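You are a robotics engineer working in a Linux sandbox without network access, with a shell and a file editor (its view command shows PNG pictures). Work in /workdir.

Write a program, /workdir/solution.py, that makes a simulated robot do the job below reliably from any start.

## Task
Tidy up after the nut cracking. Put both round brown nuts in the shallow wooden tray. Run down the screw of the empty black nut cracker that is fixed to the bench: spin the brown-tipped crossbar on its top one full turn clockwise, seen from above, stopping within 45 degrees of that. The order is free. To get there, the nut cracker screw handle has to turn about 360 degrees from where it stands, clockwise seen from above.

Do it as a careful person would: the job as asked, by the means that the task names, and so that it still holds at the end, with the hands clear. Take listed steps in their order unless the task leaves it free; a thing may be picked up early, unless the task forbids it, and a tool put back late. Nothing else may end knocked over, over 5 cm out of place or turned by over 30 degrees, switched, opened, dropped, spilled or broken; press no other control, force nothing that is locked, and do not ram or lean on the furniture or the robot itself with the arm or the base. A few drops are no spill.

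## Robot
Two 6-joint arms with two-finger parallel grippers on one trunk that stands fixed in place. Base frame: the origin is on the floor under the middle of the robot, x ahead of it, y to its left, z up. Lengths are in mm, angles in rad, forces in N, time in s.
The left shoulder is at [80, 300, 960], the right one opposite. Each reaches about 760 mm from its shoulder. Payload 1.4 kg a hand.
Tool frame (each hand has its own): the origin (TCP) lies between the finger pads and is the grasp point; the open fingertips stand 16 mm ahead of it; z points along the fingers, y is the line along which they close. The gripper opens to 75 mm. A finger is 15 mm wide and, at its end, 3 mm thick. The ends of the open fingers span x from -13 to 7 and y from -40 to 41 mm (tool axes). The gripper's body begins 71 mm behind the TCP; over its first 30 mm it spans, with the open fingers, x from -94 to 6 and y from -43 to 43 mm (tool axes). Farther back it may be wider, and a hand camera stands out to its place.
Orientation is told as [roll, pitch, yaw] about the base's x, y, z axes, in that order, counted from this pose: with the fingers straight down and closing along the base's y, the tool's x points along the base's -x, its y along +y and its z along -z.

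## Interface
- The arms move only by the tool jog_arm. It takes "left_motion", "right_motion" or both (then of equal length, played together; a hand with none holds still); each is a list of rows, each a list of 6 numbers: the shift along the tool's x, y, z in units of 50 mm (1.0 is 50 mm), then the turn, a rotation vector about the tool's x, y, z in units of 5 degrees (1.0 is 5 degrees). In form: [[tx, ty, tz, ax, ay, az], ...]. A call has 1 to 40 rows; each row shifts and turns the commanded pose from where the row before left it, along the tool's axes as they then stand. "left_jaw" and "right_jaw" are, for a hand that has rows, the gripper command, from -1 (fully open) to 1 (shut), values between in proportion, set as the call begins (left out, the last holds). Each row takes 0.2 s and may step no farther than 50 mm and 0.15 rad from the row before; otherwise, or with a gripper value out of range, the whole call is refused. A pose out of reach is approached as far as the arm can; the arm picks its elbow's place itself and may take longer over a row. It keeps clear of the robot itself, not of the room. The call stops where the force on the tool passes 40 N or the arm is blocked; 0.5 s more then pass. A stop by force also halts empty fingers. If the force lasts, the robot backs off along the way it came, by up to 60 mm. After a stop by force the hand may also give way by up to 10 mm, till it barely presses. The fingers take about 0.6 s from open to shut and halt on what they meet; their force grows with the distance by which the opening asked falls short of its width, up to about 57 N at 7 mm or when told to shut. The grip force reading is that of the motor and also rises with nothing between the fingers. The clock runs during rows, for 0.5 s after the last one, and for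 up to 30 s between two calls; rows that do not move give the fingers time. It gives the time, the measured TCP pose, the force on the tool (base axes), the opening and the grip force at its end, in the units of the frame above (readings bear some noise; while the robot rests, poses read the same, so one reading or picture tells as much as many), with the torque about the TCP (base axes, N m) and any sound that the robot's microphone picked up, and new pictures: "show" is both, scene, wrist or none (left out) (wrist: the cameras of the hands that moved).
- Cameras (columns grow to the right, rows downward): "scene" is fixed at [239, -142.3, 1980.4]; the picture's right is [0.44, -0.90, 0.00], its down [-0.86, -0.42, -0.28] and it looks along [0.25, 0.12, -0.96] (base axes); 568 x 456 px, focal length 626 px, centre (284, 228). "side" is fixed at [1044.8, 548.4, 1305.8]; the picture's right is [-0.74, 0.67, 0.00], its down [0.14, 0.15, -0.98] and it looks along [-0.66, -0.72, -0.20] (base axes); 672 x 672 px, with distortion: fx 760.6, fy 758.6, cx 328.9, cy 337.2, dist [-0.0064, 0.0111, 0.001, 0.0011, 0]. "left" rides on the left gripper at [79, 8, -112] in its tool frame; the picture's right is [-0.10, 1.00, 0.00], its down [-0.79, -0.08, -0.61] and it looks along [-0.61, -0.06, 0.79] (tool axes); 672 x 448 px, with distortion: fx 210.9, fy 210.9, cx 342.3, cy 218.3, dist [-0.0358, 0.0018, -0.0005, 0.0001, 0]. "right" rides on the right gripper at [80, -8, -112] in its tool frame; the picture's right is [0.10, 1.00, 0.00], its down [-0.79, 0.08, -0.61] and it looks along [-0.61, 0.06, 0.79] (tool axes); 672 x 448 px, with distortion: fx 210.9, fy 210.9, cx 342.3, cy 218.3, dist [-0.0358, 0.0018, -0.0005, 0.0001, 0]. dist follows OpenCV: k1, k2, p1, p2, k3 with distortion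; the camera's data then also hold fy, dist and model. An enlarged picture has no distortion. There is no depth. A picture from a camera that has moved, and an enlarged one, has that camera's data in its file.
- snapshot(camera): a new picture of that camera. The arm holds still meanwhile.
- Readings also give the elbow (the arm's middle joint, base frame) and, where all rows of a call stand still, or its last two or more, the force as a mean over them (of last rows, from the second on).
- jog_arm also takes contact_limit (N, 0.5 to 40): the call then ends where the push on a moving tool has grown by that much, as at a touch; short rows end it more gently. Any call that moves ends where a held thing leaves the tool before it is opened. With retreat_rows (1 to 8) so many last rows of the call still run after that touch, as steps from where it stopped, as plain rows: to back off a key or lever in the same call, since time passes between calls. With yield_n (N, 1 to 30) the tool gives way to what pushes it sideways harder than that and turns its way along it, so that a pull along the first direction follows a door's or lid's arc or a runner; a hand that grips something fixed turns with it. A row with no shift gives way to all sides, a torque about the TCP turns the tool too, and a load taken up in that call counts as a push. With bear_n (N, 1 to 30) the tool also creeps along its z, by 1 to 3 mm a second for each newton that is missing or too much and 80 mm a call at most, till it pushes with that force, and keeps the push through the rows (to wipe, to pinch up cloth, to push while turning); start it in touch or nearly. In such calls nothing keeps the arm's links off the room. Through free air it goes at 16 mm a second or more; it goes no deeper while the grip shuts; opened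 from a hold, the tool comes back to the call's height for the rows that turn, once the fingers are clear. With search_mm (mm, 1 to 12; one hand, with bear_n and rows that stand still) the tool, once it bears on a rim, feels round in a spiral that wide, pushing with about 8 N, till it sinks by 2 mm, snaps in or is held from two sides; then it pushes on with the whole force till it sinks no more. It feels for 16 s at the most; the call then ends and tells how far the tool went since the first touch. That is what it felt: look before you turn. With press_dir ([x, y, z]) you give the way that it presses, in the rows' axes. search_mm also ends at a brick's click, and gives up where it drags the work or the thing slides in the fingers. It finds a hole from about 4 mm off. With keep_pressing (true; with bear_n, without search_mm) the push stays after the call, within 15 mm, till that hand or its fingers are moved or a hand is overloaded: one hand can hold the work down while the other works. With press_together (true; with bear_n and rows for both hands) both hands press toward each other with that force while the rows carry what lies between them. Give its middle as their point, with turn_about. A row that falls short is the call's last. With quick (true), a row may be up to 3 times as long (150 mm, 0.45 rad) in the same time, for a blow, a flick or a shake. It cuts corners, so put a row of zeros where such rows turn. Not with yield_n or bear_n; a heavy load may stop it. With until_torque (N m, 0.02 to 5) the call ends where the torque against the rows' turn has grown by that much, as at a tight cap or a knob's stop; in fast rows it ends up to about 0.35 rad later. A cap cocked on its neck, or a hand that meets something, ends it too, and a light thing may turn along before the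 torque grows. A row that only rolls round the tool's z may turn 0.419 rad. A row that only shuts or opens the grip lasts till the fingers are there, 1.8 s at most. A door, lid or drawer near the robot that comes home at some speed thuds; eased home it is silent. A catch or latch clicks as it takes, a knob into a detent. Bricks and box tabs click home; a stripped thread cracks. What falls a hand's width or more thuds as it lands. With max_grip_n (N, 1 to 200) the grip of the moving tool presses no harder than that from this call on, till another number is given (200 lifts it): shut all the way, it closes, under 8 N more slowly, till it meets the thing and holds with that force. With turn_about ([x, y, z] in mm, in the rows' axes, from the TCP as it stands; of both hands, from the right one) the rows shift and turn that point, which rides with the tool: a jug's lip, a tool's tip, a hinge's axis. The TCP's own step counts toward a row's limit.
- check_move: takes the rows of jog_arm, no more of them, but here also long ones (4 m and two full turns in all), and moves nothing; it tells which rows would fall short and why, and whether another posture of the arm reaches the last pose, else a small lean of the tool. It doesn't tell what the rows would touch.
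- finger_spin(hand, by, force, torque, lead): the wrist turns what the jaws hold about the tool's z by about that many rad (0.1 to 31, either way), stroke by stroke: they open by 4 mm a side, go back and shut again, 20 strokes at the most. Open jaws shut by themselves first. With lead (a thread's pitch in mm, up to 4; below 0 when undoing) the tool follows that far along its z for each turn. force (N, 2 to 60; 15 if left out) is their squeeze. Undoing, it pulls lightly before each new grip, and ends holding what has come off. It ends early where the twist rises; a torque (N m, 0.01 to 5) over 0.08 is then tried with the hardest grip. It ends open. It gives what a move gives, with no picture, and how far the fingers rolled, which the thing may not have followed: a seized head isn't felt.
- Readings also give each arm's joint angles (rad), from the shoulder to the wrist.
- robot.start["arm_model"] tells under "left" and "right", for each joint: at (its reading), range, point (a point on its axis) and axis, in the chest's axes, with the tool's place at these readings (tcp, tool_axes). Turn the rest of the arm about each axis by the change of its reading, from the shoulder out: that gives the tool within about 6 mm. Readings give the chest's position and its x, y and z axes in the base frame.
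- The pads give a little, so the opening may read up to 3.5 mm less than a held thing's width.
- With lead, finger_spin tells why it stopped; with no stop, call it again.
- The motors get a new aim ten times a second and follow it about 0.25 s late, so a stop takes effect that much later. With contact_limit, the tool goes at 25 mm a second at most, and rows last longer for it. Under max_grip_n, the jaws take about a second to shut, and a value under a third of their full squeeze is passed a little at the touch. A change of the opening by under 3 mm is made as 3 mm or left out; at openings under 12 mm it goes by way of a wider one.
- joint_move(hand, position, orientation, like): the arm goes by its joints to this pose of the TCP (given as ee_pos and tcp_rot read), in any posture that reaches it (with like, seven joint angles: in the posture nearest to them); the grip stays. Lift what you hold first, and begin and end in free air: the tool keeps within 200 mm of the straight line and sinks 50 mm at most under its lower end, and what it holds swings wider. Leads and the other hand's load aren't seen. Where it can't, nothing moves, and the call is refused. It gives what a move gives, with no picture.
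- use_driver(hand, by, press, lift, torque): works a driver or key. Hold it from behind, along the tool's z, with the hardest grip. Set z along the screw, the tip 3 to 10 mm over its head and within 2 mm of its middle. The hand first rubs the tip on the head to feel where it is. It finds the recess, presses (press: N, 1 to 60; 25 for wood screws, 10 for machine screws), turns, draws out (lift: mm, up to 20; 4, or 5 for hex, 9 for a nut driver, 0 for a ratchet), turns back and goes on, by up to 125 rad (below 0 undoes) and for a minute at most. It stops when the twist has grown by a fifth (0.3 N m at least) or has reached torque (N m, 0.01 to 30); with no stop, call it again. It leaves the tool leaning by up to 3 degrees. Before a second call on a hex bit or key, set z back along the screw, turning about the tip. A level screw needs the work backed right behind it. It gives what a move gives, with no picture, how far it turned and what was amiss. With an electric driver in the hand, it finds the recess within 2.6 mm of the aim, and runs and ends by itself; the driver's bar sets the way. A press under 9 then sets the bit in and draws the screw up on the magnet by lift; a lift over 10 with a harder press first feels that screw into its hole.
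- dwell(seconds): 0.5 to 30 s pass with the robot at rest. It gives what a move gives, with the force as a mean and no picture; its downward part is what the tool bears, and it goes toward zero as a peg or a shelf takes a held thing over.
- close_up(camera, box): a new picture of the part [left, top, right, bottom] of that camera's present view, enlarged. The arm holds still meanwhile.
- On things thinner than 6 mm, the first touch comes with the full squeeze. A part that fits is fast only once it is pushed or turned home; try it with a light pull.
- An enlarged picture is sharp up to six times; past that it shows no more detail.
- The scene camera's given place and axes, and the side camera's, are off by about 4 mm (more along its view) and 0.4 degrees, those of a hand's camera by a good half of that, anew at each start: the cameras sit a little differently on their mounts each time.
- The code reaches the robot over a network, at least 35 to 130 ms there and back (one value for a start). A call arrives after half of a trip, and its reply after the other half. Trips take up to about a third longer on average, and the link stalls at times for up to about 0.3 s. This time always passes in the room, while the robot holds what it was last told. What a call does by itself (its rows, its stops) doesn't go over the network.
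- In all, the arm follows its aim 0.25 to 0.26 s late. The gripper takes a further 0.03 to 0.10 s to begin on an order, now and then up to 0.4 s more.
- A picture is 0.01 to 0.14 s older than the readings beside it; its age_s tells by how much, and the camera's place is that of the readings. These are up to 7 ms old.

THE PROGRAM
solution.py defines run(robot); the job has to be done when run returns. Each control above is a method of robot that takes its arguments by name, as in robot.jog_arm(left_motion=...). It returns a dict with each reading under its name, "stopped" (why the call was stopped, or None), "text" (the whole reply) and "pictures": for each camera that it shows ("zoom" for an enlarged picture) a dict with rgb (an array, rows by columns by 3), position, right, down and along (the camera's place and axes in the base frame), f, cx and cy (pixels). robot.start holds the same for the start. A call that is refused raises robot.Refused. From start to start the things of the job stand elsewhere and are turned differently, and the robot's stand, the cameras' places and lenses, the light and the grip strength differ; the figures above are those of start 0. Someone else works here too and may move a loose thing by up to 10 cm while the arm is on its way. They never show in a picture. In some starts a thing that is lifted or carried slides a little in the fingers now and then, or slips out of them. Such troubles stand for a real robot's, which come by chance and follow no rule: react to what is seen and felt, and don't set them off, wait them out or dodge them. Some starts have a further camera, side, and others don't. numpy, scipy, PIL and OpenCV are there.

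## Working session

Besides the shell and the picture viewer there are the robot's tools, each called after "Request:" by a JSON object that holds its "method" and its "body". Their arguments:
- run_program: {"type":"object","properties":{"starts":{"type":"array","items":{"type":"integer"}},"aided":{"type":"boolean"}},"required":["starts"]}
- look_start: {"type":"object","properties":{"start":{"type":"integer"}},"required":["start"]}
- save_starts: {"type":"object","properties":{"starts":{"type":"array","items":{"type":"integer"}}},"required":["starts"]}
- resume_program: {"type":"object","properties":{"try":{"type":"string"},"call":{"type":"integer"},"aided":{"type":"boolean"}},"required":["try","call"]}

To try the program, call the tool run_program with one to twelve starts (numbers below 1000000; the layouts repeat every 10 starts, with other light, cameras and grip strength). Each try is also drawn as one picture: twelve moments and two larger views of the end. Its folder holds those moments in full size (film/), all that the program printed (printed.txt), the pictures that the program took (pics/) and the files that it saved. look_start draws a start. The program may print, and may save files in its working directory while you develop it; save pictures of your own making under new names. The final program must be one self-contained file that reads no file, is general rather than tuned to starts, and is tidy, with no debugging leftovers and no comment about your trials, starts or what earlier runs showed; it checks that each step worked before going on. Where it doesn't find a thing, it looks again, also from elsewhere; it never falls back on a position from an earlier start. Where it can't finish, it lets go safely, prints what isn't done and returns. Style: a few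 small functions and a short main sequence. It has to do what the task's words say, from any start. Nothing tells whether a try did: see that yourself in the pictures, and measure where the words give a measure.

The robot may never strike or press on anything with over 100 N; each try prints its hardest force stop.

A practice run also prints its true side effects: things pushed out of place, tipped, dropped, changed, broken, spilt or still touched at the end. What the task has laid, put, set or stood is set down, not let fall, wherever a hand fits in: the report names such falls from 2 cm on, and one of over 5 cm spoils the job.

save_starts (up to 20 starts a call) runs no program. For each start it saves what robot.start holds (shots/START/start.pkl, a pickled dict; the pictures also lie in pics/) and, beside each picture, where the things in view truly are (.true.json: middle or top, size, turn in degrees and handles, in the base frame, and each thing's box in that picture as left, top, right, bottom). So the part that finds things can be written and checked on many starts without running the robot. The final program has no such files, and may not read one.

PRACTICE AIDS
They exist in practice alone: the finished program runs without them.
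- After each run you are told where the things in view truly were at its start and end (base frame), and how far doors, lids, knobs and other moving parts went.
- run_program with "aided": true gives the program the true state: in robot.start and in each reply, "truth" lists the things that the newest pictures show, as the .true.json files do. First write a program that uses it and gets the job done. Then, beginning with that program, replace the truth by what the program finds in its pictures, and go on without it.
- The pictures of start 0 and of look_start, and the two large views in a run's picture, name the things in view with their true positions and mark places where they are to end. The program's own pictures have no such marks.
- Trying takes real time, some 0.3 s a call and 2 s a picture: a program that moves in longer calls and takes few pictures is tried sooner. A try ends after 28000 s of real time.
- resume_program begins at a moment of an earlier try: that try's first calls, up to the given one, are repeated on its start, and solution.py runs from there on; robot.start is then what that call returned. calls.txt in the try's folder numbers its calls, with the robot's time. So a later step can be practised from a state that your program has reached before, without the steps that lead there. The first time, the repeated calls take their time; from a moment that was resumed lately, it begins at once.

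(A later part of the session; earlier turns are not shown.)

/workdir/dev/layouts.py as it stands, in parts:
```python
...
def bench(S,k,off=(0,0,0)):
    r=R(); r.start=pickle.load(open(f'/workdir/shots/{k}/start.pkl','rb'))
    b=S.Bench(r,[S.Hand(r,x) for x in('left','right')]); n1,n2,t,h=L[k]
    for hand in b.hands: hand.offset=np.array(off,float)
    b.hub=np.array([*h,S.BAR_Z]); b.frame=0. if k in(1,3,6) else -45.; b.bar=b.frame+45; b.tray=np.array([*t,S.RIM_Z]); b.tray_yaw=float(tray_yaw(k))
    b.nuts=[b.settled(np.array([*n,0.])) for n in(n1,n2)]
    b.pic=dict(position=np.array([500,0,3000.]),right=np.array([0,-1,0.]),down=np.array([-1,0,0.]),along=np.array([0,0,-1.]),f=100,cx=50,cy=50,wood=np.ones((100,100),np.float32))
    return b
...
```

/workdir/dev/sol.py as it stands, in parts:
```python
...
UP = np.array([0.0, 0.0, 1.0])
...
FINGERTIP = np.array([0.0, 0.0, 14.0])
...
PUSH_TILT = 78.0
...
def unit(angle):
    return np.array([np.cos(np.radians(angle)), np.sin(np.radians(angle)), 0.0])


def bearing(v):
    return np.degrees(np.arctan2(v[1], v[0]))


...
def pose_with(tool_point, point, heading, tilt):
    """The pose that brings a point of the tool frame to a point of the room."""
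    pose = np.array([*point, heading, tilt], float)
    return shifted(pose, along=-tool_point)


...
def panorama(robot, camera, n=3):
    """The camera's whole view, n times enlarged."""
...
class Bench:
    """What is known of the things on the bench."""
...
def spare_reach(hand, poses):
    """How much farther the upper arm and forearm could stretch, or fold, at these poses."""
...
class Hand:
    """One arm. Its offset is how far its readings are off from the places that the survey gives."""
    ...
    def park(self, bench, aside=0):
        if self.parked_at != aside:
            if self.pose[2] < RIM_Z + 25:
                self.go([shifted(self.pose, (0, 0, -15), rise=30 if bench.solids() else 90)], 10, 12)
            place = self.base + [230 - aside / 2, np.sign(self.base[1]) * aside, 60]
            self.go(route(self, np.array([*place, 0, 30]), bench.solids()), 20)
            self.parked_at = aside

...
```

```bash
cd /workdir; grep -n "PUSH\|FOLLOW_BAR\|out of reach\|SIGHT (" runs/011_start101/log.txt | tail -22 | cut -c1-150; cat > /tmp/t.py <<'EOF'
import sys; sys.path.insert(0,'/workdir/dev')
from layouts import *; import sol as S; from sol import *
for k in (1,5,6,7,0):
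    b=bench(S,k)
    for hand in b.hands:
        if np.linalg.norm(b.hub-hand.base)>760: continue
        heading = bearing(b.hub - hand.base)
        def pushing(angle, gap=0.0, back=0.0):
            turned = heading + np.clip(10 - 0.6 * angle, 0, 35)
            bar = heading + 180 - angle
            tip = b.hub + 53 * unit(bar) + (9 + 0.2 * max(0, -angle) + gap) * unit(bar + 90) - back * unit(turned)
            return pose_with(FINGERTIP, tip - 6 * UP, turned, PUSH_TILT)
        print(k,hand.side,'start',[round(float(spare_reach(hand,pushing(a,26)))) for a in(-52,-40,-20,0,60,120)],'push',[round(float(spare_reach(hand,pushing(a)))) for a in(-52,0,100,120,130,140)])
EOF
python3 /tmp/t.py; for s in 101 103 104 105 106; do grep -h "PUSH\|FOLLOW_BAR" runs/011_start$s/log.txt | sed 's/np.float64//g;s/FOLLOW_BAR//' | tr '\n' ' '; echo; done
```

```text
136:SIGHT (True, array([-4.2, -8.8,  5. ]))
162:SIGHT (True, array([  0.8, -16.9,   5.5]))
171:FOLLOW_BAR (42.0, 2.0)
172:PUSH right -17 83
181:SIGHT (True, array([-10.9,   0.2,  10.6]))
208:FOLLOW_BAR (124.0, np.float64(100.0))
209:PUSH right 81 140
219:SIGHT (True, array([-7.2, -3. , 10. ]))
244:FOLLOW_BAR (62.0, np.float64(162.0))
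245:PUSH right -37 63
253:SIGHT (True, array([-11.1,   0.6,  10.4]))
281:FOLLOW_BAR (140.0, np.float64(264.0))
282:PUSH right 65 140
292:SIGHT (True, array([-11.1,   0.6,  10.9]))
318:FOLLOW_BAR (66.0, np.float64(338.0))
319:PUSH right -41 -19
329:SIGHT (True, array([-9.4,  1.5, 10.4]))
338:   388 r n6 [ 714.8  -87.8 1032.7   59.2   78.4] [-3.5 -9.2  1.8 -0.3  0.4] w0.2 g0 F [-7. -2.  0.]   ['right hand out of reach, approached as far
339:   389 r n2 [ 714.4  -86.  1034.8   59.3   78.5] [-3.  -5.1  3.4 -0.1  0.4] w0.2 g0 F [ 0. -1.  1.]   ['right hand out of reach, approached as far
340:   389 r n2 [ 713.9  -82.8 1029.8   59.3   78.2] [-3.4 -2.3 -2.1 -0.1  0.1] w0.2 g0 F [-0. -0.  1.]   ['right hand out of reach, approached as far
341:   390 r n2 [ 714.2  -82.6 1029.8   59.3   78.2] [-3.  -2.9 -0.8 -0.1  0.2] w0.2 g0 F [-4. -1.  0.]   ['right hand out of reach, approached as far
356:FOLLOW_BAR (40.0, np.float64(364.0))
1 left start [-19, -1, 48, 82, 92, 39] push [4, 85, 37, 20, 12, 5]
1 right start [-19, -1, 48, 82, 91, 39] push [4, 85, 37, 20, 12, 5]
5 right start [90, 107, 157, 193, 183, 153] push [113, 190, 150, 134, 127, 121]
6 left start [-62, -44, 4, 38, 47, -5] push [-39, 41, -8, -25, -33, -40]
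6 right start [14, 31, 81, 115, 125, 73] push [37, 118, 71, 54, 46, 40]
7 left start [-54, -36, 13, 46, 56, 3] push [-31, 49, 0, -17, -25, -32]
7 right start [-1, 17, 67, 101, 110, 59] push [22, 104, 56, 39, 31, 25]
0 left start [-36, -18, 31, 65, 74, 22] push [-13, 68, 19, 2, -5, -12]
0 right start [77, 94, 144, 180, 189, 139] push [100, 183, 137, 121, 113, 107]
 (42.0, 2.0) PUSH right -17 83  (124.0, (100.0)) PUSH right 81 140  (62.0, (162.0)) PUSH right -37 63  (140.0, (264.0)) PUSH right 65 140  (66.0, (338.0)) PUSH right -41 -19  (40.0, (364.0)) 
 (46.0, -1.0) PUSH left -40 60  (136.0, (89.0)) PUSH left 50 140  (52.0, (173.0)) PUSH left -46 54  (140.0, (265.0)) PUSH left 46 140  (50.0, (355.0)) 
 (0.0, -1.0) PUSH right 18 118  (82.0, (97.0)) PUSH right 116 140  (64.0, (115.0)) PUSH right -46 54  (150.0, (209.0)) PUSH right 48 140  (62.0, (297.0)) PUSH right -44 19  (0.0, (359.0)) 
 (0.0, 0.0) PUSH right 8 108  (72.0, (108.0)) PUSH right 116 140  (46.0, (134.0)) PUSH right -38 62  (122.0, (238.0)) PUSH right 66 140  (46.0, (314.0)) PUSH right -38 8  (178.0, (362.0)) 
 (44.0, 0.0) PUSH right -26 74  (126.0, (98.0)) PUSH right 72 140  (62.0, (162.0)) PUSH right -44 56  (136.0, (268.0)) PUSH right 62 140  (60.0, (344.0)) PUSH right -42 -26  (42.0, (362.0)) 
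```

```bash
cd /workdir; cat > dev/collect.py <<'EOF'


import pickle as _pk
def run(robot):
    bench = Bench(robot, [Hand(robot, side) for side in ("left", "right")])
    for h in bench.hands: h.park(bench)
    pack=lambda p:{k:(cv2.imencode('.png',v)[1] if k=='rgb' else v) for k,v in p.items() if k not in('red','brown','dark')}
    _pk.dump(pack(panorama(robot,'scene')),open('pano01_scene.pkl','wb'))
EOF
cat dev/sol.py dev/collect.py > solution.py
```

```text
(no output)
```

Request:
{"method": "run_program", "body": {"starts": [13,23,53,73,83,93,9,19,5,15,2,8], "aided": true}}

```text
start 13: the program ran to its end; ended at 11 s after 15 calls; force stops 0; side effects: none; picture: runs/012_start13/film.png
truly, at the start (base frame, mm): macadamia nut middle [369.0, 291.0, 891.0], turned 141.0 degrees; nut tray middle [475.0, 503.0, 892.0], turned -66.0 degrees; macadamia nut middle [437.0, 255.0, 891.0], turned -136.0 degrees; nut cracker screw handle middle [500.0, 350.0, 1035.0], turned to 45.0 degrees (shut 0.0, open 900.0); inverter mute button middle [676.0, -315.0, 785.0], slid to -0.0 (shut 0.0, open 3.0); inverter power switch middle [675.0, -260.0, 784.0], turned to 24.0 degrees (shut 0.0, open 24.0); nut cracker screw foot middle [500.0, 350.0, 947.0], slid to 1.0 (shut -1.0, open 21.0); rechargeable battery middle [450.0, 671.0, 887.0], turned -95.0 degrees; rechargeable battery middle [450.0, 711.0, 887.0], turned -82.0 degrees; wind-up lantern switch middle [594.0, 550.0, 920.0], slid to -0.0 (shut 0.0, open 3.0); rechargeable battery middle [450.0, 751.0, 887.0], turned -96.0 degrees; meter enter key middle [746.0, -254.0, 1071.0], slid to -0.0 (shut 0.0, open 3.0); meter zero key middle [746.0, -220.0, 1071.0], slid to -0.0 (shut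 0.0, open 3.0); meter clear key middle [746.0, -186.0, 1071.0], slid to -0.0 (shut 0.0, open 3.0); meter nine key middle [746.0, -254.0, 1104.0], slid to -0.0 (shut 0.0, open 3.0); wind-up lantern crank middle [650.0, 464.0, 990.0], turned to -0.0 degrees (shut 0.0, open 360.0)
truly, at the end (base frame, mm): macadamia nut middle [369.0, 291.0, 891.0], turned 141.0 degrees; nut tray middle [475.0, 503.0, 892.0], turned -66.0 degrees; macadamia nut middle [437.0, 255.0, 891.0], turned -136.0 degrees; nut cracker screw handle middle [500.0, 350.0, 1035.0], turned to 45.0 degrees (shut 0.0, open 900.0); nut cracker screw foot middle [500.0, 350.0, 947.0], slid to 1.0 (shut -1.0, open 21.0); wind-up lantern crank middle [650.0, 464.0, 990.0], turned to -0.0 degrees (shut 0.0, open 360.0); wind-up lantern switch middle [594.0, 550.0, 920.0], slid to -0.0 (shut 0.0, open 3.0); rechargeable battery middle [450.0, 671.0, 887.0], turned -95.0 degrees; wind-up lantern middle [650.0, 550.0, 1002.0], turned -90.0 degrees
truly, parts that move: nut cracker screw handle turns from 0 (shut) to 900 (open) degrees: 45 at the start, 45 to 45 on the way, 45 at the end; inverter mute button slides from 0 (shut) to 3 (open) mm: -0 at the start, -0 to -0 on the way, -0 at the end; inverter power switch turns from 0 (shut) to 24 (open) degrees: 24 at the start, 24 to 24 on the way, 24 at the end; nut cracker screw foot slides from -1 (shut) to 21 (open) mm: 1 at the start, 1 to 1 on the way, 1 at the end; wind-up lantern switch slides from 0 (shut) to 3 (open) mm: -0 at the start, -0 to -0 on the way, -0 at the end; meter enter key slides from 0 (shut) to 3 (open) mm: -0 at the start, -0 to -0 on the way, -0 at the end; meter zero key slides from 0 (shut) to 3 (open) mm: -0 at the start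, -0 to -0 on the way, -0 at the end; meter clear key slides from 0 (shut) to 3 (open) mm: -0 at the start, -0 to -0 on the way, -0 at the end

start 23: the program ran to its end; ended at 14 s after 17 calls; force stops 0; side effects: none; picture: runs/012_start23/film.png
truly, at the start (base frame, mm): macadamia nut middle [369.0, 291.0, 891.0], turned 141.0 degrees; nut tray middle [475.0, 503.0, 892.0], turned -66.0 degrees; macadamia nut middle [437.0, 255.0, 891.0], turned -136.0 degrees; nut cracker screw handle middle [500.0, 350.0, 1035.0], turned to 45.0 degrees (shut 0.0, open 900.0); nut cracker screw foot middle [500.0, 350.0, 947.0], slid to 1.0 (shut -1.0, open 21.0); inverter mute button middle [676.0, -315.0, 785.0], slid to -0.0 (shut 0.0, open 3.0); inverter power switch middle [675.0, -260.0, 784.0], turned to 24.0 degrees (shut 0.0, open 24.0); rechargeable battery middle [450.0, 671.0, 887.0], turned -95.0 degrees; rechargeable battery middle [450.0, 711.0, 887.0], turned -82.0 degrees; rechargeable battery middle [450.0, 751.0, 887.0], turned -96.0 degrees; wind-up lantern switch middle [594.0, 550.0, 920.0], slid to -0.0 (shut 0.0, open 3.0); meter zero key middle [746.0, -220.0, 1071.0], slid to -0.0 (shut 0.0, open 3.0); meter clear key middle [746.0, -186.0, 1071.0], slid to -0.0 (shut 0.0, open 3.0); wind-up lantern crank middle [650.0, 464.0, 990.0], turned to -0.0 degrees (shut 0.0, open 360.0); meter seven key middle [746.0, -186.0, 1104.0], slid to -0.0 (shut 0.0, open 3.0); wind-up lantern middle [650.0, 550.0, 1002.0], turned -90.0 degrees
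truly, at the end (base frame, mm): macadamia nut middle [369.0, 291.0, 891.0], turned 141.0 degrees; nut tray middle [475.0, 503.0, 892.0], turned -66.0 degrees; macadamia nut middle [437.0, 255.0, 891.0], turned -136.0 degrees; nut cracker screw handle middle [500.0, 350.0, 1035.0], turned to 45.0 degrees (shut 0.0, open 900.0); nut cracker screw foot middle [500.0, 350.0, 947.0], slid to 1.0 (shut -1.0, open 21.0); wind-up lantern crank middle [650.0, 464.0, 990.0], turned to -0.0 degrees (shut 0.0, open 360.0); wind-up lantern switch middle [594.0, 550.0, 920.0], slid to -0.0 (shut 0.0, open 3.0); rechargeable battery middle [450.0, 671.0, 887.0], turned -95.0 degrees; wind-up lantern middle [650.0, 550.0, 1002.0], turned -90.0 degrees
truly, parts that move: nut cracker screw handle turns from 0 (shut) to 900 (open) degrees: 45 at the start, 45 to 45 on the way, 45 at the end; nut cracker screw foot slides from -1 (shut) to 21 (open) mm: 1 at the start, 1 to 1 on the way, 1 at the end; inverter mute button slides from 0 (shut) to 3 (open) mm: -0 at the start, -0 to -0 on the way, -0 at the end; inverter power switch turns from 0 (shut) to 24 (open) degrees: 24 at the start, 24 to 24 on the way, 24 at the end; wind-up lantern switch slides from 0 (shut) to 3 (open) mm: -0 at the start, -0 to -0 on the way, -0 at the end; meter zero key slides from 0 (shut) to 3 (open) mm: -0 at the start, -0 to -0 on the way, -0 at the end; meter clear key slides from 0 (shut) to 3 (open) mm: -0 at the start, -0 to -0 on the way, -0 at the end; wind-up lantern crank turns from 0 (shut) to 360 (open) degrees: -0 at the start, -0 to -0 on the way, -0 at the end

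start 53: the program ran to its end; ended at 11 s after 15 calls; force stops 0; side effects: none; picture: runs/012_start53/film.png
truly, at the start (base frame, mm): macadamia nut middle [369.0, 291.0, 891.0], turned 141.0 degrees; nut tray middle [475.0, 503.0, 892.0], turned -66.0 degrees; macadamia nut middle [437.0, 255.0, 891.0], turned -136.0 degrees; nut cracker screw handle middle [500.0, 350.0, 1035.0], turned to 45.0 degrees (shut 0.0, open 900.0); inverter mute button middle [676.0, -315.0, 785.0], slid to -0.0 (shut 0.0, open 3.0); inverter power switch middle [675.0, -260.0, 784.0], turned to 24.0 degrees (shut 0.0, open 24.0); nut cracker screw foot middle [500.0, 350.0, 947.0], slid to 1.0 (shut -1.0, open 21.0); rechargeable battery middle [450.0, 671.0, 887.0], turned -95.0 degrees; rechargeable battery middle [450.0, 711.0, 887.0], turned -82.0 degrees; rechargeable battery middle [450.0, 751.0, 887.0], turned -96.0 degrees; wind-up lantern switch middle [594.0, 550.0, 920.0], slid to -0.0 (shut 0.0, open 3.0); meter enter key middle [746.0, -254.0, 1071.0], slid to -0.0 (shut 0.0, open 3.0); meter zero key middle [746.0, -220.0, 1071.0], slid to -0.0 (shut 0.0, open 3.0); meter clear key middle [746.0, -186.0, 1071.0], slid to -0.0 (shut 0.0, open 3.0); meter nine key middle [746.0, -254.0, 1104.0], slid to -0.0 (shut 0.0, open 3.0); wind-up lantern crank middle [650.0, 464.0, 990.0], turned to -0.0 degrees (shut 0.0, open 360.0)
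truly, at the end (base frame, mm): macadamia nut middle [369.0, 291.0, 891.0], turned 141.0 degrees; nut tray middle [475.0, 503.0, 892.0], turned -66.0 degrees; macadamia nut middle [437.0, 255.0, 891.0], turned -136.0 degrees; nut cracker screw handle middle [500.0, 350.0, 1035.0], turned to 45.0 degrees (shut 0.0, open 900.0); nut cracker screw foot middle [500.0, 350.0, 947.0], slid to 1.0 (shut -1.0, open 21.0); wind-up lantern crank middle [650.0, 464.0, 990.0], turned to -0.0 degrees (shut 0.0, open 360.0); wind-up lantern switch middle [594.0, 550.0, 920.0], slid to -0.0 (shut 0.0, open 3.0); rechargeable battery middle [450.0, 671.0, 887.0], turned -95.0 degrees; wind-up lantern middle [650.0, 550.0, 1002.0], turned -90.0 degrees
truly, parts that move: nut cracker screw handle turns from 0 (shut) to 900 (open) degrees: 45 at the start, 45 to 45 on the way, 45 at the end; inverter mute button slides from 0 (shut) to 3 (open) mm: -0 at the start, -0 to -0 on the way, -0 at the end; inverter power switch turns from 0 (shut) to 24 (open) degrees: 24 at the start, 24 to 24 on the way, 24 at the end; nut cracker screw foot slides from -1 (shut) to 21 (open) mm: 1 at the start, 1 to 1 on the way, 1 at the end; wind-up lantern switch slides from 0 (shut) to 3 (open) mm: -0 at the start, -0 to -0 on the way, -0 at the end; meter enter key slides from 0 (shut) to 3 (open) mm: -0 at the start, -0 to -0 on the way, -0 at the end; meter zero key slides from 0 (shut) to 3 (open) mm: -0 at the start, -0 to -0 on the way, -0 at the end; meter clear key slides from 0 (shut) to 3 (open) mm: -0 at the start, -0 to -0 on the way, -0 at the end

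start 73: the program ran to its end; ended at 11 s after 15 calls; force stops 0; side effects: none; picture: runs/012_start73/film.png
truly, at the start (base frame, mm): macadamia nut middle [369.0, 291.0, 891.0], turned 141.0 degrees; nut tray middle [475.0, 503.0, 892.0], turned -66.0 degrees; macadamia nut middle [437.0, 255.0, 891.0], turned -136.0 degrees; nut cracker screw handle middle [500.0, 350.0, 1035.0], turned to 45.0 degrees (shut 0.0, open 900.0); inverter mute button middle [676.0, -315.0, 785.0], slid to -0.0 (shut 0.0, open 3.0); inverter power switch middle [675.0, -260.0, 784.0], turned to 24.0 degrees (shut 0.0, open 24.0); nut cracker screw foot middle [500.0, 350.0, 947.0], slid to 1.0 (shut -1.0, open 21.0); rechargeable battery middle [450.0, 671.0, 887.0], turned -95.0 degrees; rechargeable battery middle [450.0, 711.0, 887.0], turned -82.0 degrees; rechargeable battery middle [450.0, 751.0, 887.0], turned -96.0 degrees; wind-up lantern switch middle [594.0, 550.0, 920.0], slid to -0.0 (shut 0.0, open 3.0); meter enter key middle [746.0, -254.0, 1071.0], slid to -0.0 (shut 0.0, open 3.0); meter zero key middle [746.0, -220.0, 1071.0], slid to -0.0 (shut 0.0, open 3.0); meter clear key middle [746.0, -186.0, 1071.0], slid to -0.0 (shut 0.0, open 3.0); meter nine key middle [746.0, -254.0, 1104.0], slid to -0.0 (shut 0.0, open 3.0); wind-up lantern crank middle [650.0, 464.0, 990.0], turned to -0.0 degrees (shut 0.0, open 360.0)
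truly, at the end (base frame, mm): macadamia nut middle [369.0, 291.0, 891.0], turned 141.0 degrees; nut tray middle [475.0, 503.0, 892.0], turned -66.0 degrees; macadamia nut middle [437.0, 255.0, 891.0], turned -136.0 degrees; nut cracker screw handle middle [500.0, 350.0, 1035.0], turned to 45.0 degrees (shut 0.0, open 900.0); nut cracker screw foot middle [500.0, 350.0, 947.0], slid to 1.0 (shut -1.0, open 21.0); wind-up lantern crank middle [650.0, 464.0, 990.0], turned to -0.0 degrees (shut 0.0, open 360.0); wind-up lantern switch middle [594.0, 550.0, 920.0], slid to -0.0 (shut 0.0, open 3.0); rechargeable battery middle [450.0, 671.0, 887.0], turned -95.0 degrees; wind-up lantern middle [650.0, 550.0, 1002.0], turned -90.0 degrees; inverter mute button middle [676.0, -315.0, 785.0], slid to -0.0 (shut 0.0, open 3.0); inverter power switch middle [675.0, -260.0, 784.0], turned to 24.0 degrees (shut 0.0, open 24.0)
truly, parts that move: nut cracker screw handle turns from 0 (shut) to 900 (open) degrees: 45 at the start, 45 to 45 on the way, 45 at the end; inverter mute button slides from 0 (shut) to 3 (open) mm: -0 at the start, -0 to -0 on the way, -0 at the end; inverter power switch turns from 0 (shut) to 24 (open) degrees: 24 at the start, 24 to 24 on the way, 24 at the end; nut cracker screw foot slides from -1 (shut) to 21 (open) mm: 1 at the start, 1 to 1 on the way, 1 at the end; wind-up lantern switch slides from 0 (shut) to 3 (open) mm: -0 at the start, -0 to -0 on the way, -0 at the end; meter enter key slides from 0 (shut) to 3 (open) mm: -0 at the start, -0 to -0 on the way, -0 at the end; meter zero key slides from 0 (shut) to 3 (open) mm: -0 at the start, -0 to -0 on the way, -0 at the end; meter clear key slides from 0 (shut) to 3 (open) mm: -0 at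 the start, -0 to -0 on the way, -0 at the end

start 83: the program ran to its end; ended at 10 s after 15 calls; force stops 0; side effects: none; picture: runs/012_start83/film.png
truly, at the start (base frame, mm): macadamia nut middle [369.0, 291.0, 891.0], turned 141.0 degrees; nut tray middle [475.0, 503.0, 892.0], turned -66.0 degrees; macadamia nut middle [437.0, 255.0, 891.0], turned -136.0 degrees; nut cracker screw handle middle [500.0, 350.0, 1035.0], turned to 45.0 degrees (shut 0.0, open 900.0); inverter mute button middle [676.0, -315.0, 785.0], slid to -0.0 (shut 0.0, open 3.0); inverter power switch middle [675.0, -260.0, 784.0], turned to 24.0 degrees (shut 0.0, open 24.0); nut cracker screw foot middle [500.0, 350.0, 947.0], slid to 1.0 (shut -1.0, open 21.0); rechargeable battery middle [450.0, 671.0, 887.0], turned -95.0 degrees; rechargeable battery middle [450.0, 711.0, 887.0], turned -82.0 degrees; wind-up lantern switch middle [594.0, 550.0, 920.0], slid to -0.0 (shut 0.0, open 3.0); rechargeable battery middle [450.0, 751.0, 887.0], turned -96.0 degrees; meter enter key middle [746.0, -254.0, 1071.0], slid to -0.0 (shut 0.0, open 3.0); meter zero key middle [746.0, -220.0, 1071.0], slid to -0.0 (shut 0.0, open 3.0); meter clear key middle [746.0, -186.0, 1071.0], slid to -0.0 (shut 0.0, open 3.0); meter nine key middle [746.0, -254.0, 1104.0], slid to -0.0 (shut 0.0, open 3.0); wind-up lantern crank middle [650.0, 464.0, 990.0], turned to -0.0 degrees (shut 0.0, open 360.0)
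truly, at the end (base frame, mm): macadamia nut middle [369.0, 291.0, 891.0], turned 141.0 degrees; nut tray middle [475.0, 503.0, 892.0], turned -66.0 degrees; macadamia nut middle [437.0, 255.0, 891.0], turned -136.0 degrees; nut cracker screw handle middle [500.0, 350.0, 1035.0], turned to 45.0 degrees (shut 0.0, open 900.0); nut cracker screw foot middle [500.0, 350.0, 947.0], slid to 1.0 (shut -1.0, open 21.0); wind-up lantern crank middle [650.0, 464.0, 990.0], turned to -0.0 degrees (shut 0.0, open 360.0); wind-up lantern switch middle [594.0, 550.0, 920.0], slid to -0.0 (shut 0.0, open 3.0); rechargeable battery middle [450.0, 671.0, 887.0], turned -95.0 degrees; wind-up lantern middle [650.0, 550.0, 1002.0], turned -90.0 degrees; inverter mute button middle [676.0, -315.0, 785.0], slid to -0.0 (shut 0.0, open 3.0); inverter power switch middle [675.0, -260.0, 784.0], turned to 24.0 degrees (shut 0.0, open 24.0)
truly, parts that move: nut cracker screw handle turns from 0 (shut) to 900 (open) degrees: 45 at the start, 45 to 45 on the way, 45 at the end; inverter mute button slides from 0 (shut) to 3 (open) mm: -0 at the start, -0 to -0 on the way, -0 at the end; inverter power switch turns from 0 (shut) to 24 (open) degrees: 24 at the start, 24 to 24 on the way, 24 at the end; nut cracker screw foot slides from -1 (shut) to 21 (open) mm: 1 at the start, 1 to 1 on the way, 1 at the end; wind-up lantern switch slides from 0 (shut) to 3 (open) mm: -0 at the start, -0 to -0 on the way, -0 at the end; meter enter key slides from 0 (shut) to 3 (open) mm: -0 at the start, -0 to -0 on the way, -0 at the end; meter zero key slides from 0 (shut) to 3 (open) mm: -0 at the start, -0 to -0 on the way, -0 at the end; meter clear key slides from 0 (shut) to 3 (open) mm: -0 at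 the start, -0 to -0 on the way, -0 at the end

start 93: the program ran to its end; ended at 10 s after 15 calls; force stops 0; side effects: none; picture: runs/012_start93/film.png
truly, at the start (base frame, mm): macadamia nut middle [369.0, 291.0, 891.0], turned 141.0 degrees; nut tray middle [475.0, 503.0, 892.0], turned -66.0 degrees; macadamia nut middle [437.0, 255.0, 891.0], turned -136.0 degrees; nut cracker screw handle middle [500.0, 350.0, 1035.0], turned to 45.0 degrees (shut 0.0, open 900.0); inverter mute button middle [676.0, -315.0, 785.0], slid to -0.0 (shut 0.0, open 3.0); inverter power switch middle [675.0, -260.0, 784.0], turned to 24.0 degrees (shut 0.0, open 24.0); nut cracker screw foot middle [500.0, 350.0, 947.0], slid to 1.0 (shut -1.0, open 21.0); rechargeable battery middle [450.0, 671.0, 887.0], turned -95.0 degrees; rechargeable battery middle [450.0, 711.0, 887.0], turned -82.0 degrees; rechargeable battery middle [450.0, 751.0, 887.0], turned -96.0 degrees; wind-up lantern switch middle [594.0, 550.0, 920.0], slid to -0.0 (shut 0.0, open 3.0); meter enter key middle [746.0, -254.0, 1071.0], slid to -0.0 (shut 0.0, open 3.0); meter zero key middle [746.0, -220.0, 1071.0], slid to -0.0 (shut 0.0, open 3.0); meter clear key middle [746.0, -186.0, 1071.0], slid to -0.0 (shut 0.0, open 3.0); meter nine key middle [746.0, -254.0, 1104.0], slid to -0.0 (shut 0.0, open 3.0); wind-up lantern crank middle [650.0, 464.0, 990.0], turned to -0.0 degrees (shut 0.0, open 360.0)
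truly, at the end (base frame, mm): macadamia nut middle [369.0, 291.0, 891.0], turned 141.0 degrees; nut tray middle [475.0, 503.0, 892.0], turned -66.0 degrees; macadamia nut middle [437.0, 255.0, 891.0], turned -136.0 degrees; nut cracker screw handle middle [500.0, 350.0, 1035.0], turned to 45.0 degrees (shut 0.0, open 900.0); nut cracker screw foot middle [500.0, 350.0, 947.0], slid to 1.0 (shut -1.0, open 21.0); wind-up lantern crank middle [650.0, 464.0, 990.0], turned to -0.0 degrees (shut 0.0, open 360.0); wind-up lantern switch middle [594.0, 550.0, 920.0], slid to -0.0 (shut 0.0, open 3.0); rechargeable battery middle [450.0, 671.0, 887.0], turned -95.0 degrees; wind-up lantern middle [650.0, 550.0, 1002.0], turned -90.0 degrees
truly, parts that move: nut cracker screw handle turns from 0 (shut) to 900 (open) degrees: 45 at the start, 45 to 45 on the way, 45 at the end; inverter mute button slides from 0 (shut) to 3 (open) mm: -0 at the start, -0 to -0 on the way, -0 at the end; inverter power switch turns from 0 (shut) to 24 (open) degrees: 24 at the start, 24 to 24 on the way, 24 at the end; nut cracker screw foot slides from -1 (shut) to 21 (open) mm: 1 at the start, 1 to 1 on the way, 1 at the end; wind-up lantern switch slides from 0 (shut) to 3 (open) mm: -0 at the start, -0 to -0 on the way, -0 at the end; meter enter key slides from 0 (shut) to 3 (open) mm: -0 at the start, -0 to -0 on the way, -0 at the end; meter zero key slides from 0 (shut) to 3 (open) mm: -0 at the start, -0 to -0 on the way, -0 at the end; meter clear key slides from 0 (shut) to 3 (open) mm: -0 at the start, -0 to -0 on the way, -0 at the end

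start 9: the program ran to its end; ended at 13 s after 17 calls; force stops 0; side effects: none; picture: runs/012_start9/film.png
truly, at the start (base frame, mm): macadamia nut middle [499.0, -102.0, 891.0], turned 28.0 degrees; nut tray middle [554.0, 14.0, 892.0], turned -86.0 degrees; macadamia nut middle [461.0, -137.0, 891.0], turned 156.0 degrees; nut cracker screw handle middle [566.0, -141.0, 1035.0], turned to 45.0 degrees (shut 0.0, open 900.0); nut cracker screw foot middle [566.0, -141.0, 947.0], slid to 1.0 (shut -1.0, open 21.0); inverter power switch middle [258.0, -696.0, 784.0], turned to 24.0 degrees (shut 0.0, open 24.0)
truly, at the end (base frame, mm): macadamia nut middle [499.0, -102.0, 891.0], turned 28.0 degrees; nut tray middle [554.0, 14.0, 892.0], turned -86.0 degrees; macadamia nut middle [461.0, -137.0, 891.0], turned 156.0 degrees; nut cracker screw handle middle [566.0, -141.0, 1035.0], turned to 45.0 degrees (shut 0.0, open 900.0); nut cracker screw foot middle [566.0, -141.0, 947.0], slid to 1.0 (shut -1.0, open 21.0); bottom right spares cabinet drawer middle [597.0, -407.0, 1329.0], slid to 0.0 (shut 0.0, open 125.0)
truly, parts that move: nut cracker screw handle turns from 0 (shut) to 900 (open) degrees: 45 at the start, 45 to 45 on the way, 45 at the end; nut cracker screw foot slides from -1 (shut) to 21 (open) mm: 1 at the start, 1 to 1 on the way, 1 at the end; inverter power switch turns from 0 (shut) to 24 (open) degrees: 24 at the start, 24 to 24 on the way, 24 at the end; bottom right spares cabinet drawer slides from 0 (shut) to 125 (open) mm: 0 at the start, 0 to 0 on the way, 0 at the end

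start 19: the program ran to its end; ended at 13 s after 17 calls; force stops 0; side effects: none; picture: runs/012_start19/film.png
truly, at the start (base frame, mm): macadamia nut middle [499.0, -102.0, 891.0], turned 28.0 degrees; nut tray middle [554.0, 14.0, 892.0], turned -86.0 degrees; macadamia nut middle [461.0, -137.0, 891.0], turned 156.0 degrees; nut cracker screw handle middle [566.0, -141.0, 1035.0], turned to 45.0 degrees (shut 0.0, open 900.0); nut cracker screw foot middle [566.0, -141.0, 947.0], slid to 1.0 (shut -1.0, open 21.0); meter clear key middle [361.0, -695.0, 1071.0], slid to -0.0 (shut 0.0, open 3.0)
truly, at the end (base frame, mm): macadamia nut middle [499.0, -102.0, 891.0], turned 28.0 degrees; nut tray middle [554.0, 14.0, 892.0], turned -86.0 degrees; macadamia nut middle [461.0, -137.0, 891.0], turned 156.0 degrees; nut cracker screw handle middle [566.0, -141.0, 1035.0], turned to 45.0 degrees (shut 0.0, open 900.0); nut cracker screw foot middle [566.0, -141.0, 947.0], slid to 1.0 (shut -1.0, open 21.0); meter clear key middle [361.0, -695.0, 1071.0], slid to -0.0 (shut 0.0, open 3.0); meter seven key middle [361.0, -695.0, 1104.0], slid to -0.0 (shut 0.0, open 3.0); meter four key middle [361.0, -695.0, 1137.0], slid to -0.0 (shut 0.0, open 3.0); meter zero key middle [337.0, -719.0, 1071.0], slid to -0.0 (shut 0.0, open 3.0); meter one key middle [361.0, -695.0, 1170.0], slid to -0.0 (shut 0.0, open 3.0); meter eight key middle [337.0, -719.0, 1104.0], slid to -0.0 (shut 0.0, open 3.0); meter five key middle [337.0, -719.0, 1137.0], slid to -0.0 (shut 0.0, open 3.0); meter enter key middle [313.0, -743.0, 1071.0], slid to -0.0 (shut 0.0, open 3.0); meter two key middle [337.0, -719.0, 1170.0], slid to -0.0 (shut 0.0, open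 3.0); bottom right spares cabinet drawer middle [597.0, -407.0, 1329.0], slid to 0.0 (shut 0.0, open 125.0); meter nine key middle [313.0, -743.0, 1104.0], slid to -0.0 (shut 0.0, open 3.0)
truly, parts that move: nut cracker screw handle turns from 0 (shut) to 900 (open) degrees: 45 at the start, 45 to 45 on the way, 45 at the end; nut cracker screw foot slides from -1 (shut) to 21 (open) mm: 1 at the start, 1 to 1 on the way, 1 at the end; meter clear key slides from 0 (shut) to 3 (open) mm: -0 at the start, -0 to -0 on the way, -0 at the end; meter seven key slides from 0 (shut) to 3 (open) mm: -0 at the start, -0 to -0 on the way, -0 at the end; meter zero key slides from 0 (shut) to 3 (open) mm: -0 at the start, -0 to -0 on the way, -0 at the end; meter four key slides from 0 (shut) to 3 (open) mm: -0 at the start, -0 to -0 on the way, -0 at the end; meter eight key slides from 0 (shut) to 3 (open) mm: -0 at the start, -0 to -0 on the way, -0 at the end; meter one key slides from 0 (shut) to 3 (open) mm: -0 at the start, -0 to -0 on the way, -0 at the end

start 5: the program ran to its end; ended at 13 s after 17 calls; force stops 0; side effects: none; picture: runs/012_start5/film.png
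truly, at the start (base frame, mm): macadamia nut middle [563.0, -144.0, 891.0], turned -13.0 degrees; nut tray middle [684.0, -42.0, 892.0], turned -50.0 degrees; macadamia nut middle [502.0, -74.0, 891.0], turned -5.0 degrees; nut cracker screw handle middle [636.0, -212.0, 1035.0], turned to 45.0 degrees (shut 0.0, open 900.0); nut cracker screw foot middle [636.0, -212.0, 947.0], slid to 1.0 (shut -1.0, open 21.0)
truly, at the end (base frame, mm): macadamia nut middle [563.0, -144.0, 891.0], turned -13.0 degrees; nut tray middle [684.0, -42.0, 892.0], turned -50.0 degrees; macadamia nut middle [502.0, -74.0, 891.0], turned -5.0 degrees; nut cracker screw handle middle [636.0, -212.0, 1035.0], turned to 45.0 degrees (shut 0.0, open 900.0); nut cracker screw foot middle [636.0, -212.0, 947.0], slid to 1.0 (shut -1.0, open 21.0)
truly, parts that move: nut cracker screw handle turns from 0 (shut) to 900 (open) degrees: 45 at the start, 45 to 45 on the way, 45 at the end; nut cracker screw foot slides from -1 (shut) to 21 (open) mm: 1 at the start, 1 to 1 on the way, 1 at the end

start 15: the program ran to its end; ended at 13 s after 17 calls; force stops 0; side effects: none; picture: runs/012_start15/film.png
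truly, at the start (base frame, mm): macadamia nut middle [563.0, -144.0, 891.0], turned -13.0 degrees; nut tray middle [684.0, -42.0, 892.0], turned -50.0 degrees; macadamia nut middle [502.0, -74.0, 891.0], turned -5.0 degrees; nut cracker screw handle middle [636.0, -212.0, 1035.0], turned to 45.0 degrees (shut 0.0, open 900.0); nut cracker screw foot middle [636.0, -212.0, 947.0], slid to 1.0 (shut -1.0, open 21.0)
truly, at the end (base frame, mm): macadamia nut middle [563.0, -144.0, 891.0], turned -13.0 degrees; nut tray middle [684.0, -42.0, 892.0], turned -50.0 degrees; macadamia nut middle [502.0, -74.0, 891.0], turned -5.0 degrees; nut cracker screw handle middle [636.0, -212.0, 1035.0], turned to 45.0 degrees (shut 0.0, open 900.0); nut cracker screw foot middle [636.0, -212.0, 947.0], slid to 1.0 (shut -1.0, open 21.0)
truly, parts that move: nut cracker screw handle turns from 0 (shut) to 900 (open) degrees: 45 at the start, 45 to 45 on the way, 45 at the end; nut cracker screw foot slides from -1 (shut) to 21 (open) mm: 1 at the start, 1 to 1 on the way, 1 at the end

start 2: the program ran to its end; ended at 14 s after 17 calls; force stops 0; side effects: none; picture: runs/012_start2/film.png
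truly, at the start (base frame, mm): macadamia nut middle [448.0, -114.0, 891.0], turned -96.0 degrees; nut tray middle [588.0, 35.0, 892.0], turned 59.0 degrees; macadamia nut middle [421.0, -203.0, 891.0], turned 123.0 degrees; nut cracker screw handle middle [601.0, -177.0, 1035.0], turned to 45.0 degrees (shut 0.0, open 900.0); nut cracker screw foot middle [601.0, -177.0, 947.0], slid to 1.0 (shut -1.0, open 21.0); rechargeable battery middle [751.0, 45.0, 887.0], turned -140.0 degrees; inverter power switch middle [293.0, -732.0, 784.0], turned to 24.0 degrees (shut 0.0, open 24.0); rechargeable battery middle [780.0, 73.0, 887.0], turned -127.0 degrees
truly, at the end (base frame, mm): macadamia nut middle [448.0, -114.0, 891.0], turned -96.0 degrees; nut tray middle [588.0, 35.0, 892.0], turned 59.0 degrees; macadamia nut middle [421.0, -203.0, 891.0], turned 123.0 degrees; nut cracker screw handle middle [601.0, -177.0, 1035.0], turned to 45.0 degrees (shut 0.0, open 900.0); nut cracker screw foot middle [601.0, -177.0, 947.0], slid to 1.0 (shut -1.0, open 21.0); meter clear key middle [396.0, -730.0, 1071.0], slid to -0.0 (shut 0.0, open 3.0)
truly, parts that move: nut cracker screw handle turns from 0 (shut) to 900 (open) degrees: 45 at the start, 45 to 45 on the way, 45 at the end; nut cracker screw foot slides from -1 (shut) to 21 (open) mm: 1 at the start, 1 to 1 on the way, 1 at the end; inverter power switch turns from 0 (shut) to 24 (open) degrees: 24 at the start, 24 to 24 on the way, 24 at the end; meter clear key slides from 0 (shut) to 3 (open) mm: -0 at the start, -0 to -0 on the way, -0 at the end

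start 8: the program ran to its end; ended at 13 s after 17 calls; force stops 0; side effects: none; picture: runs/012_start8/film.png
truly, at the start (base frame, mm): macadamia nut middle [473.0, -174.0, 891.0], turned -33.0 degrees; nut tray middle [631.0, 54.0, 892.0], turned -58.0 degrees; macadamia nut middle [487.0, -36.0, 891.0], turned 116.0 degrees; nut cracker screw handle middle [601.0, -106.0, 1035.0], turned to 45.0 degrees (shut 0.0, open 900.0); nut cracker screw foot middle [601.0, -106.0, 947.0], slid to 1.0 (shut -1.0, open 21.0); rechargeable battery middle [756.0, 120.0, 887.0], turned -140.0 degrees; meter clear key middle [396.0, -659.0, 1071.0], slid to -0.0 (shut 0.0, open 3.0); rechargeable battery middle [784.0, 148.0, 887.0], turned -127.0 degrees; meter seven key middle [396.0, -659.0, 1104.0], slid to -0.0 (shut 0.0, open 3.0); meter zero key middle [372.0, -683.0, 1071.0], slid to -0.0 (shut 0.0, open 3.0); rechargeable battery middle [812.0, 176.0, 887.0], turned -141.0 degrees; wind-up lantern crank middle [788.0, -132.0, 990.0], turned to -0.0 degrees (shut 0.0, open 360.0); meter four key middle [396.0, -659.0, 1137.0], slid to -0.0 (shut 0.0, open 3.0); meter eight key middle [372.0, -683.0, 1104.0], slid to -0.0 (shut 0.0, open 3.0)
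truly, at the end (base frame, mm): macadamia nut middle [473.0, -174.0, 891.0], turned -33.0 degrees; nut tray middle [631.0, 54.0, 892.0], turned -58.0 degrees; macadamia nut middle [487.0, -36.0, 891.0], turned 116.0 degrees; nut cracker screw handle middle [601.0, -106.0, 1035.0], turned to 45.0 degrees (shut 0.0, open 900.0); nut cracker screw foot middle [601.0, -106.0, 947.0], slid to 1.0 (shut -1.0, open 21.0); meter clear key middle [396.0, -659.0, 1071.0], slid to -0.0 (shut 0.0, open 3.0); meter seven key middle [396.0, -659.0, 1104.0], slid to -0.0 (shut 0.0, open 3.0); meter four key middle [396.0, -659.0, 1137.0], slid to -0.0 (shut 0.0, open 3.0); meter zero key middle [372.0, -683.0, 1071.0], slid to -0.0 (shut 0.0, open 3.0); meter eight key middle [372.0, -683.0, 1104.0], slid to -0.0 (shut 0.0, open 3.0); meter one key middle [396.0, -659.0, 1170.0], slid to -0.0 (shut 0.0, open 3.0); meter five key middle [372.0, -683.0, 1137.0], slid to -0.0 (shut 0.0, open 3.0); meter enter key middle [348.0, -707.0, 1071.0], slid to -0.0 (shut 0.0, open 3.0); meter nine key middle [348.0, -707.0, 1104.0], slid to -0.0 (shut 0.0, open 3.0); meter two key middle [372.0, -683.0, 1170.0], slid to -0.0 (shut 0.0, open 3.0); inverter power switch middle [293.0, -661.0, 784.0], turned to 24.0 degrees (shut 0.0, open 24.0)
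truly, parts that move: nut cracker screw handle turns from 0 (shut) to 900 (open) degrees: 45 at the start, 45 to 45 on the way, 45 at the end; nut cracker screw foot slides from -1 (shut) to 21 (open) mm: 1 at the start, 1 to 1 on the way, 1 at the end; meter clear key slides from 0 (shut) to 3 (open) mm: -0 at the start, -0 to -0 on the way, -0 at the end; meter seven key slides from 0 (shut) to 3 (open) mm: -0 at the start, -0 to -0 on the way, -0 at the end; meter zero key slides from 0 (shut) to 3 (open) mm: -0 at the start, -0 to -0 on the way, -0 at the end; wind-up lantern crank turns from 0 (shut) to 360 (open) degrees: -0 at the start, -0 to -0 on the way, -0 at the end; meter four key slides from 0 (shut) to 3 (open) mm: -0 at the start, -0 to -0 on the way, -0 at the end; meter eight key slides from 0 (shut) to 3 (open) mm: -0 at the start, -0 to -0 on the way, -0 at the end
```

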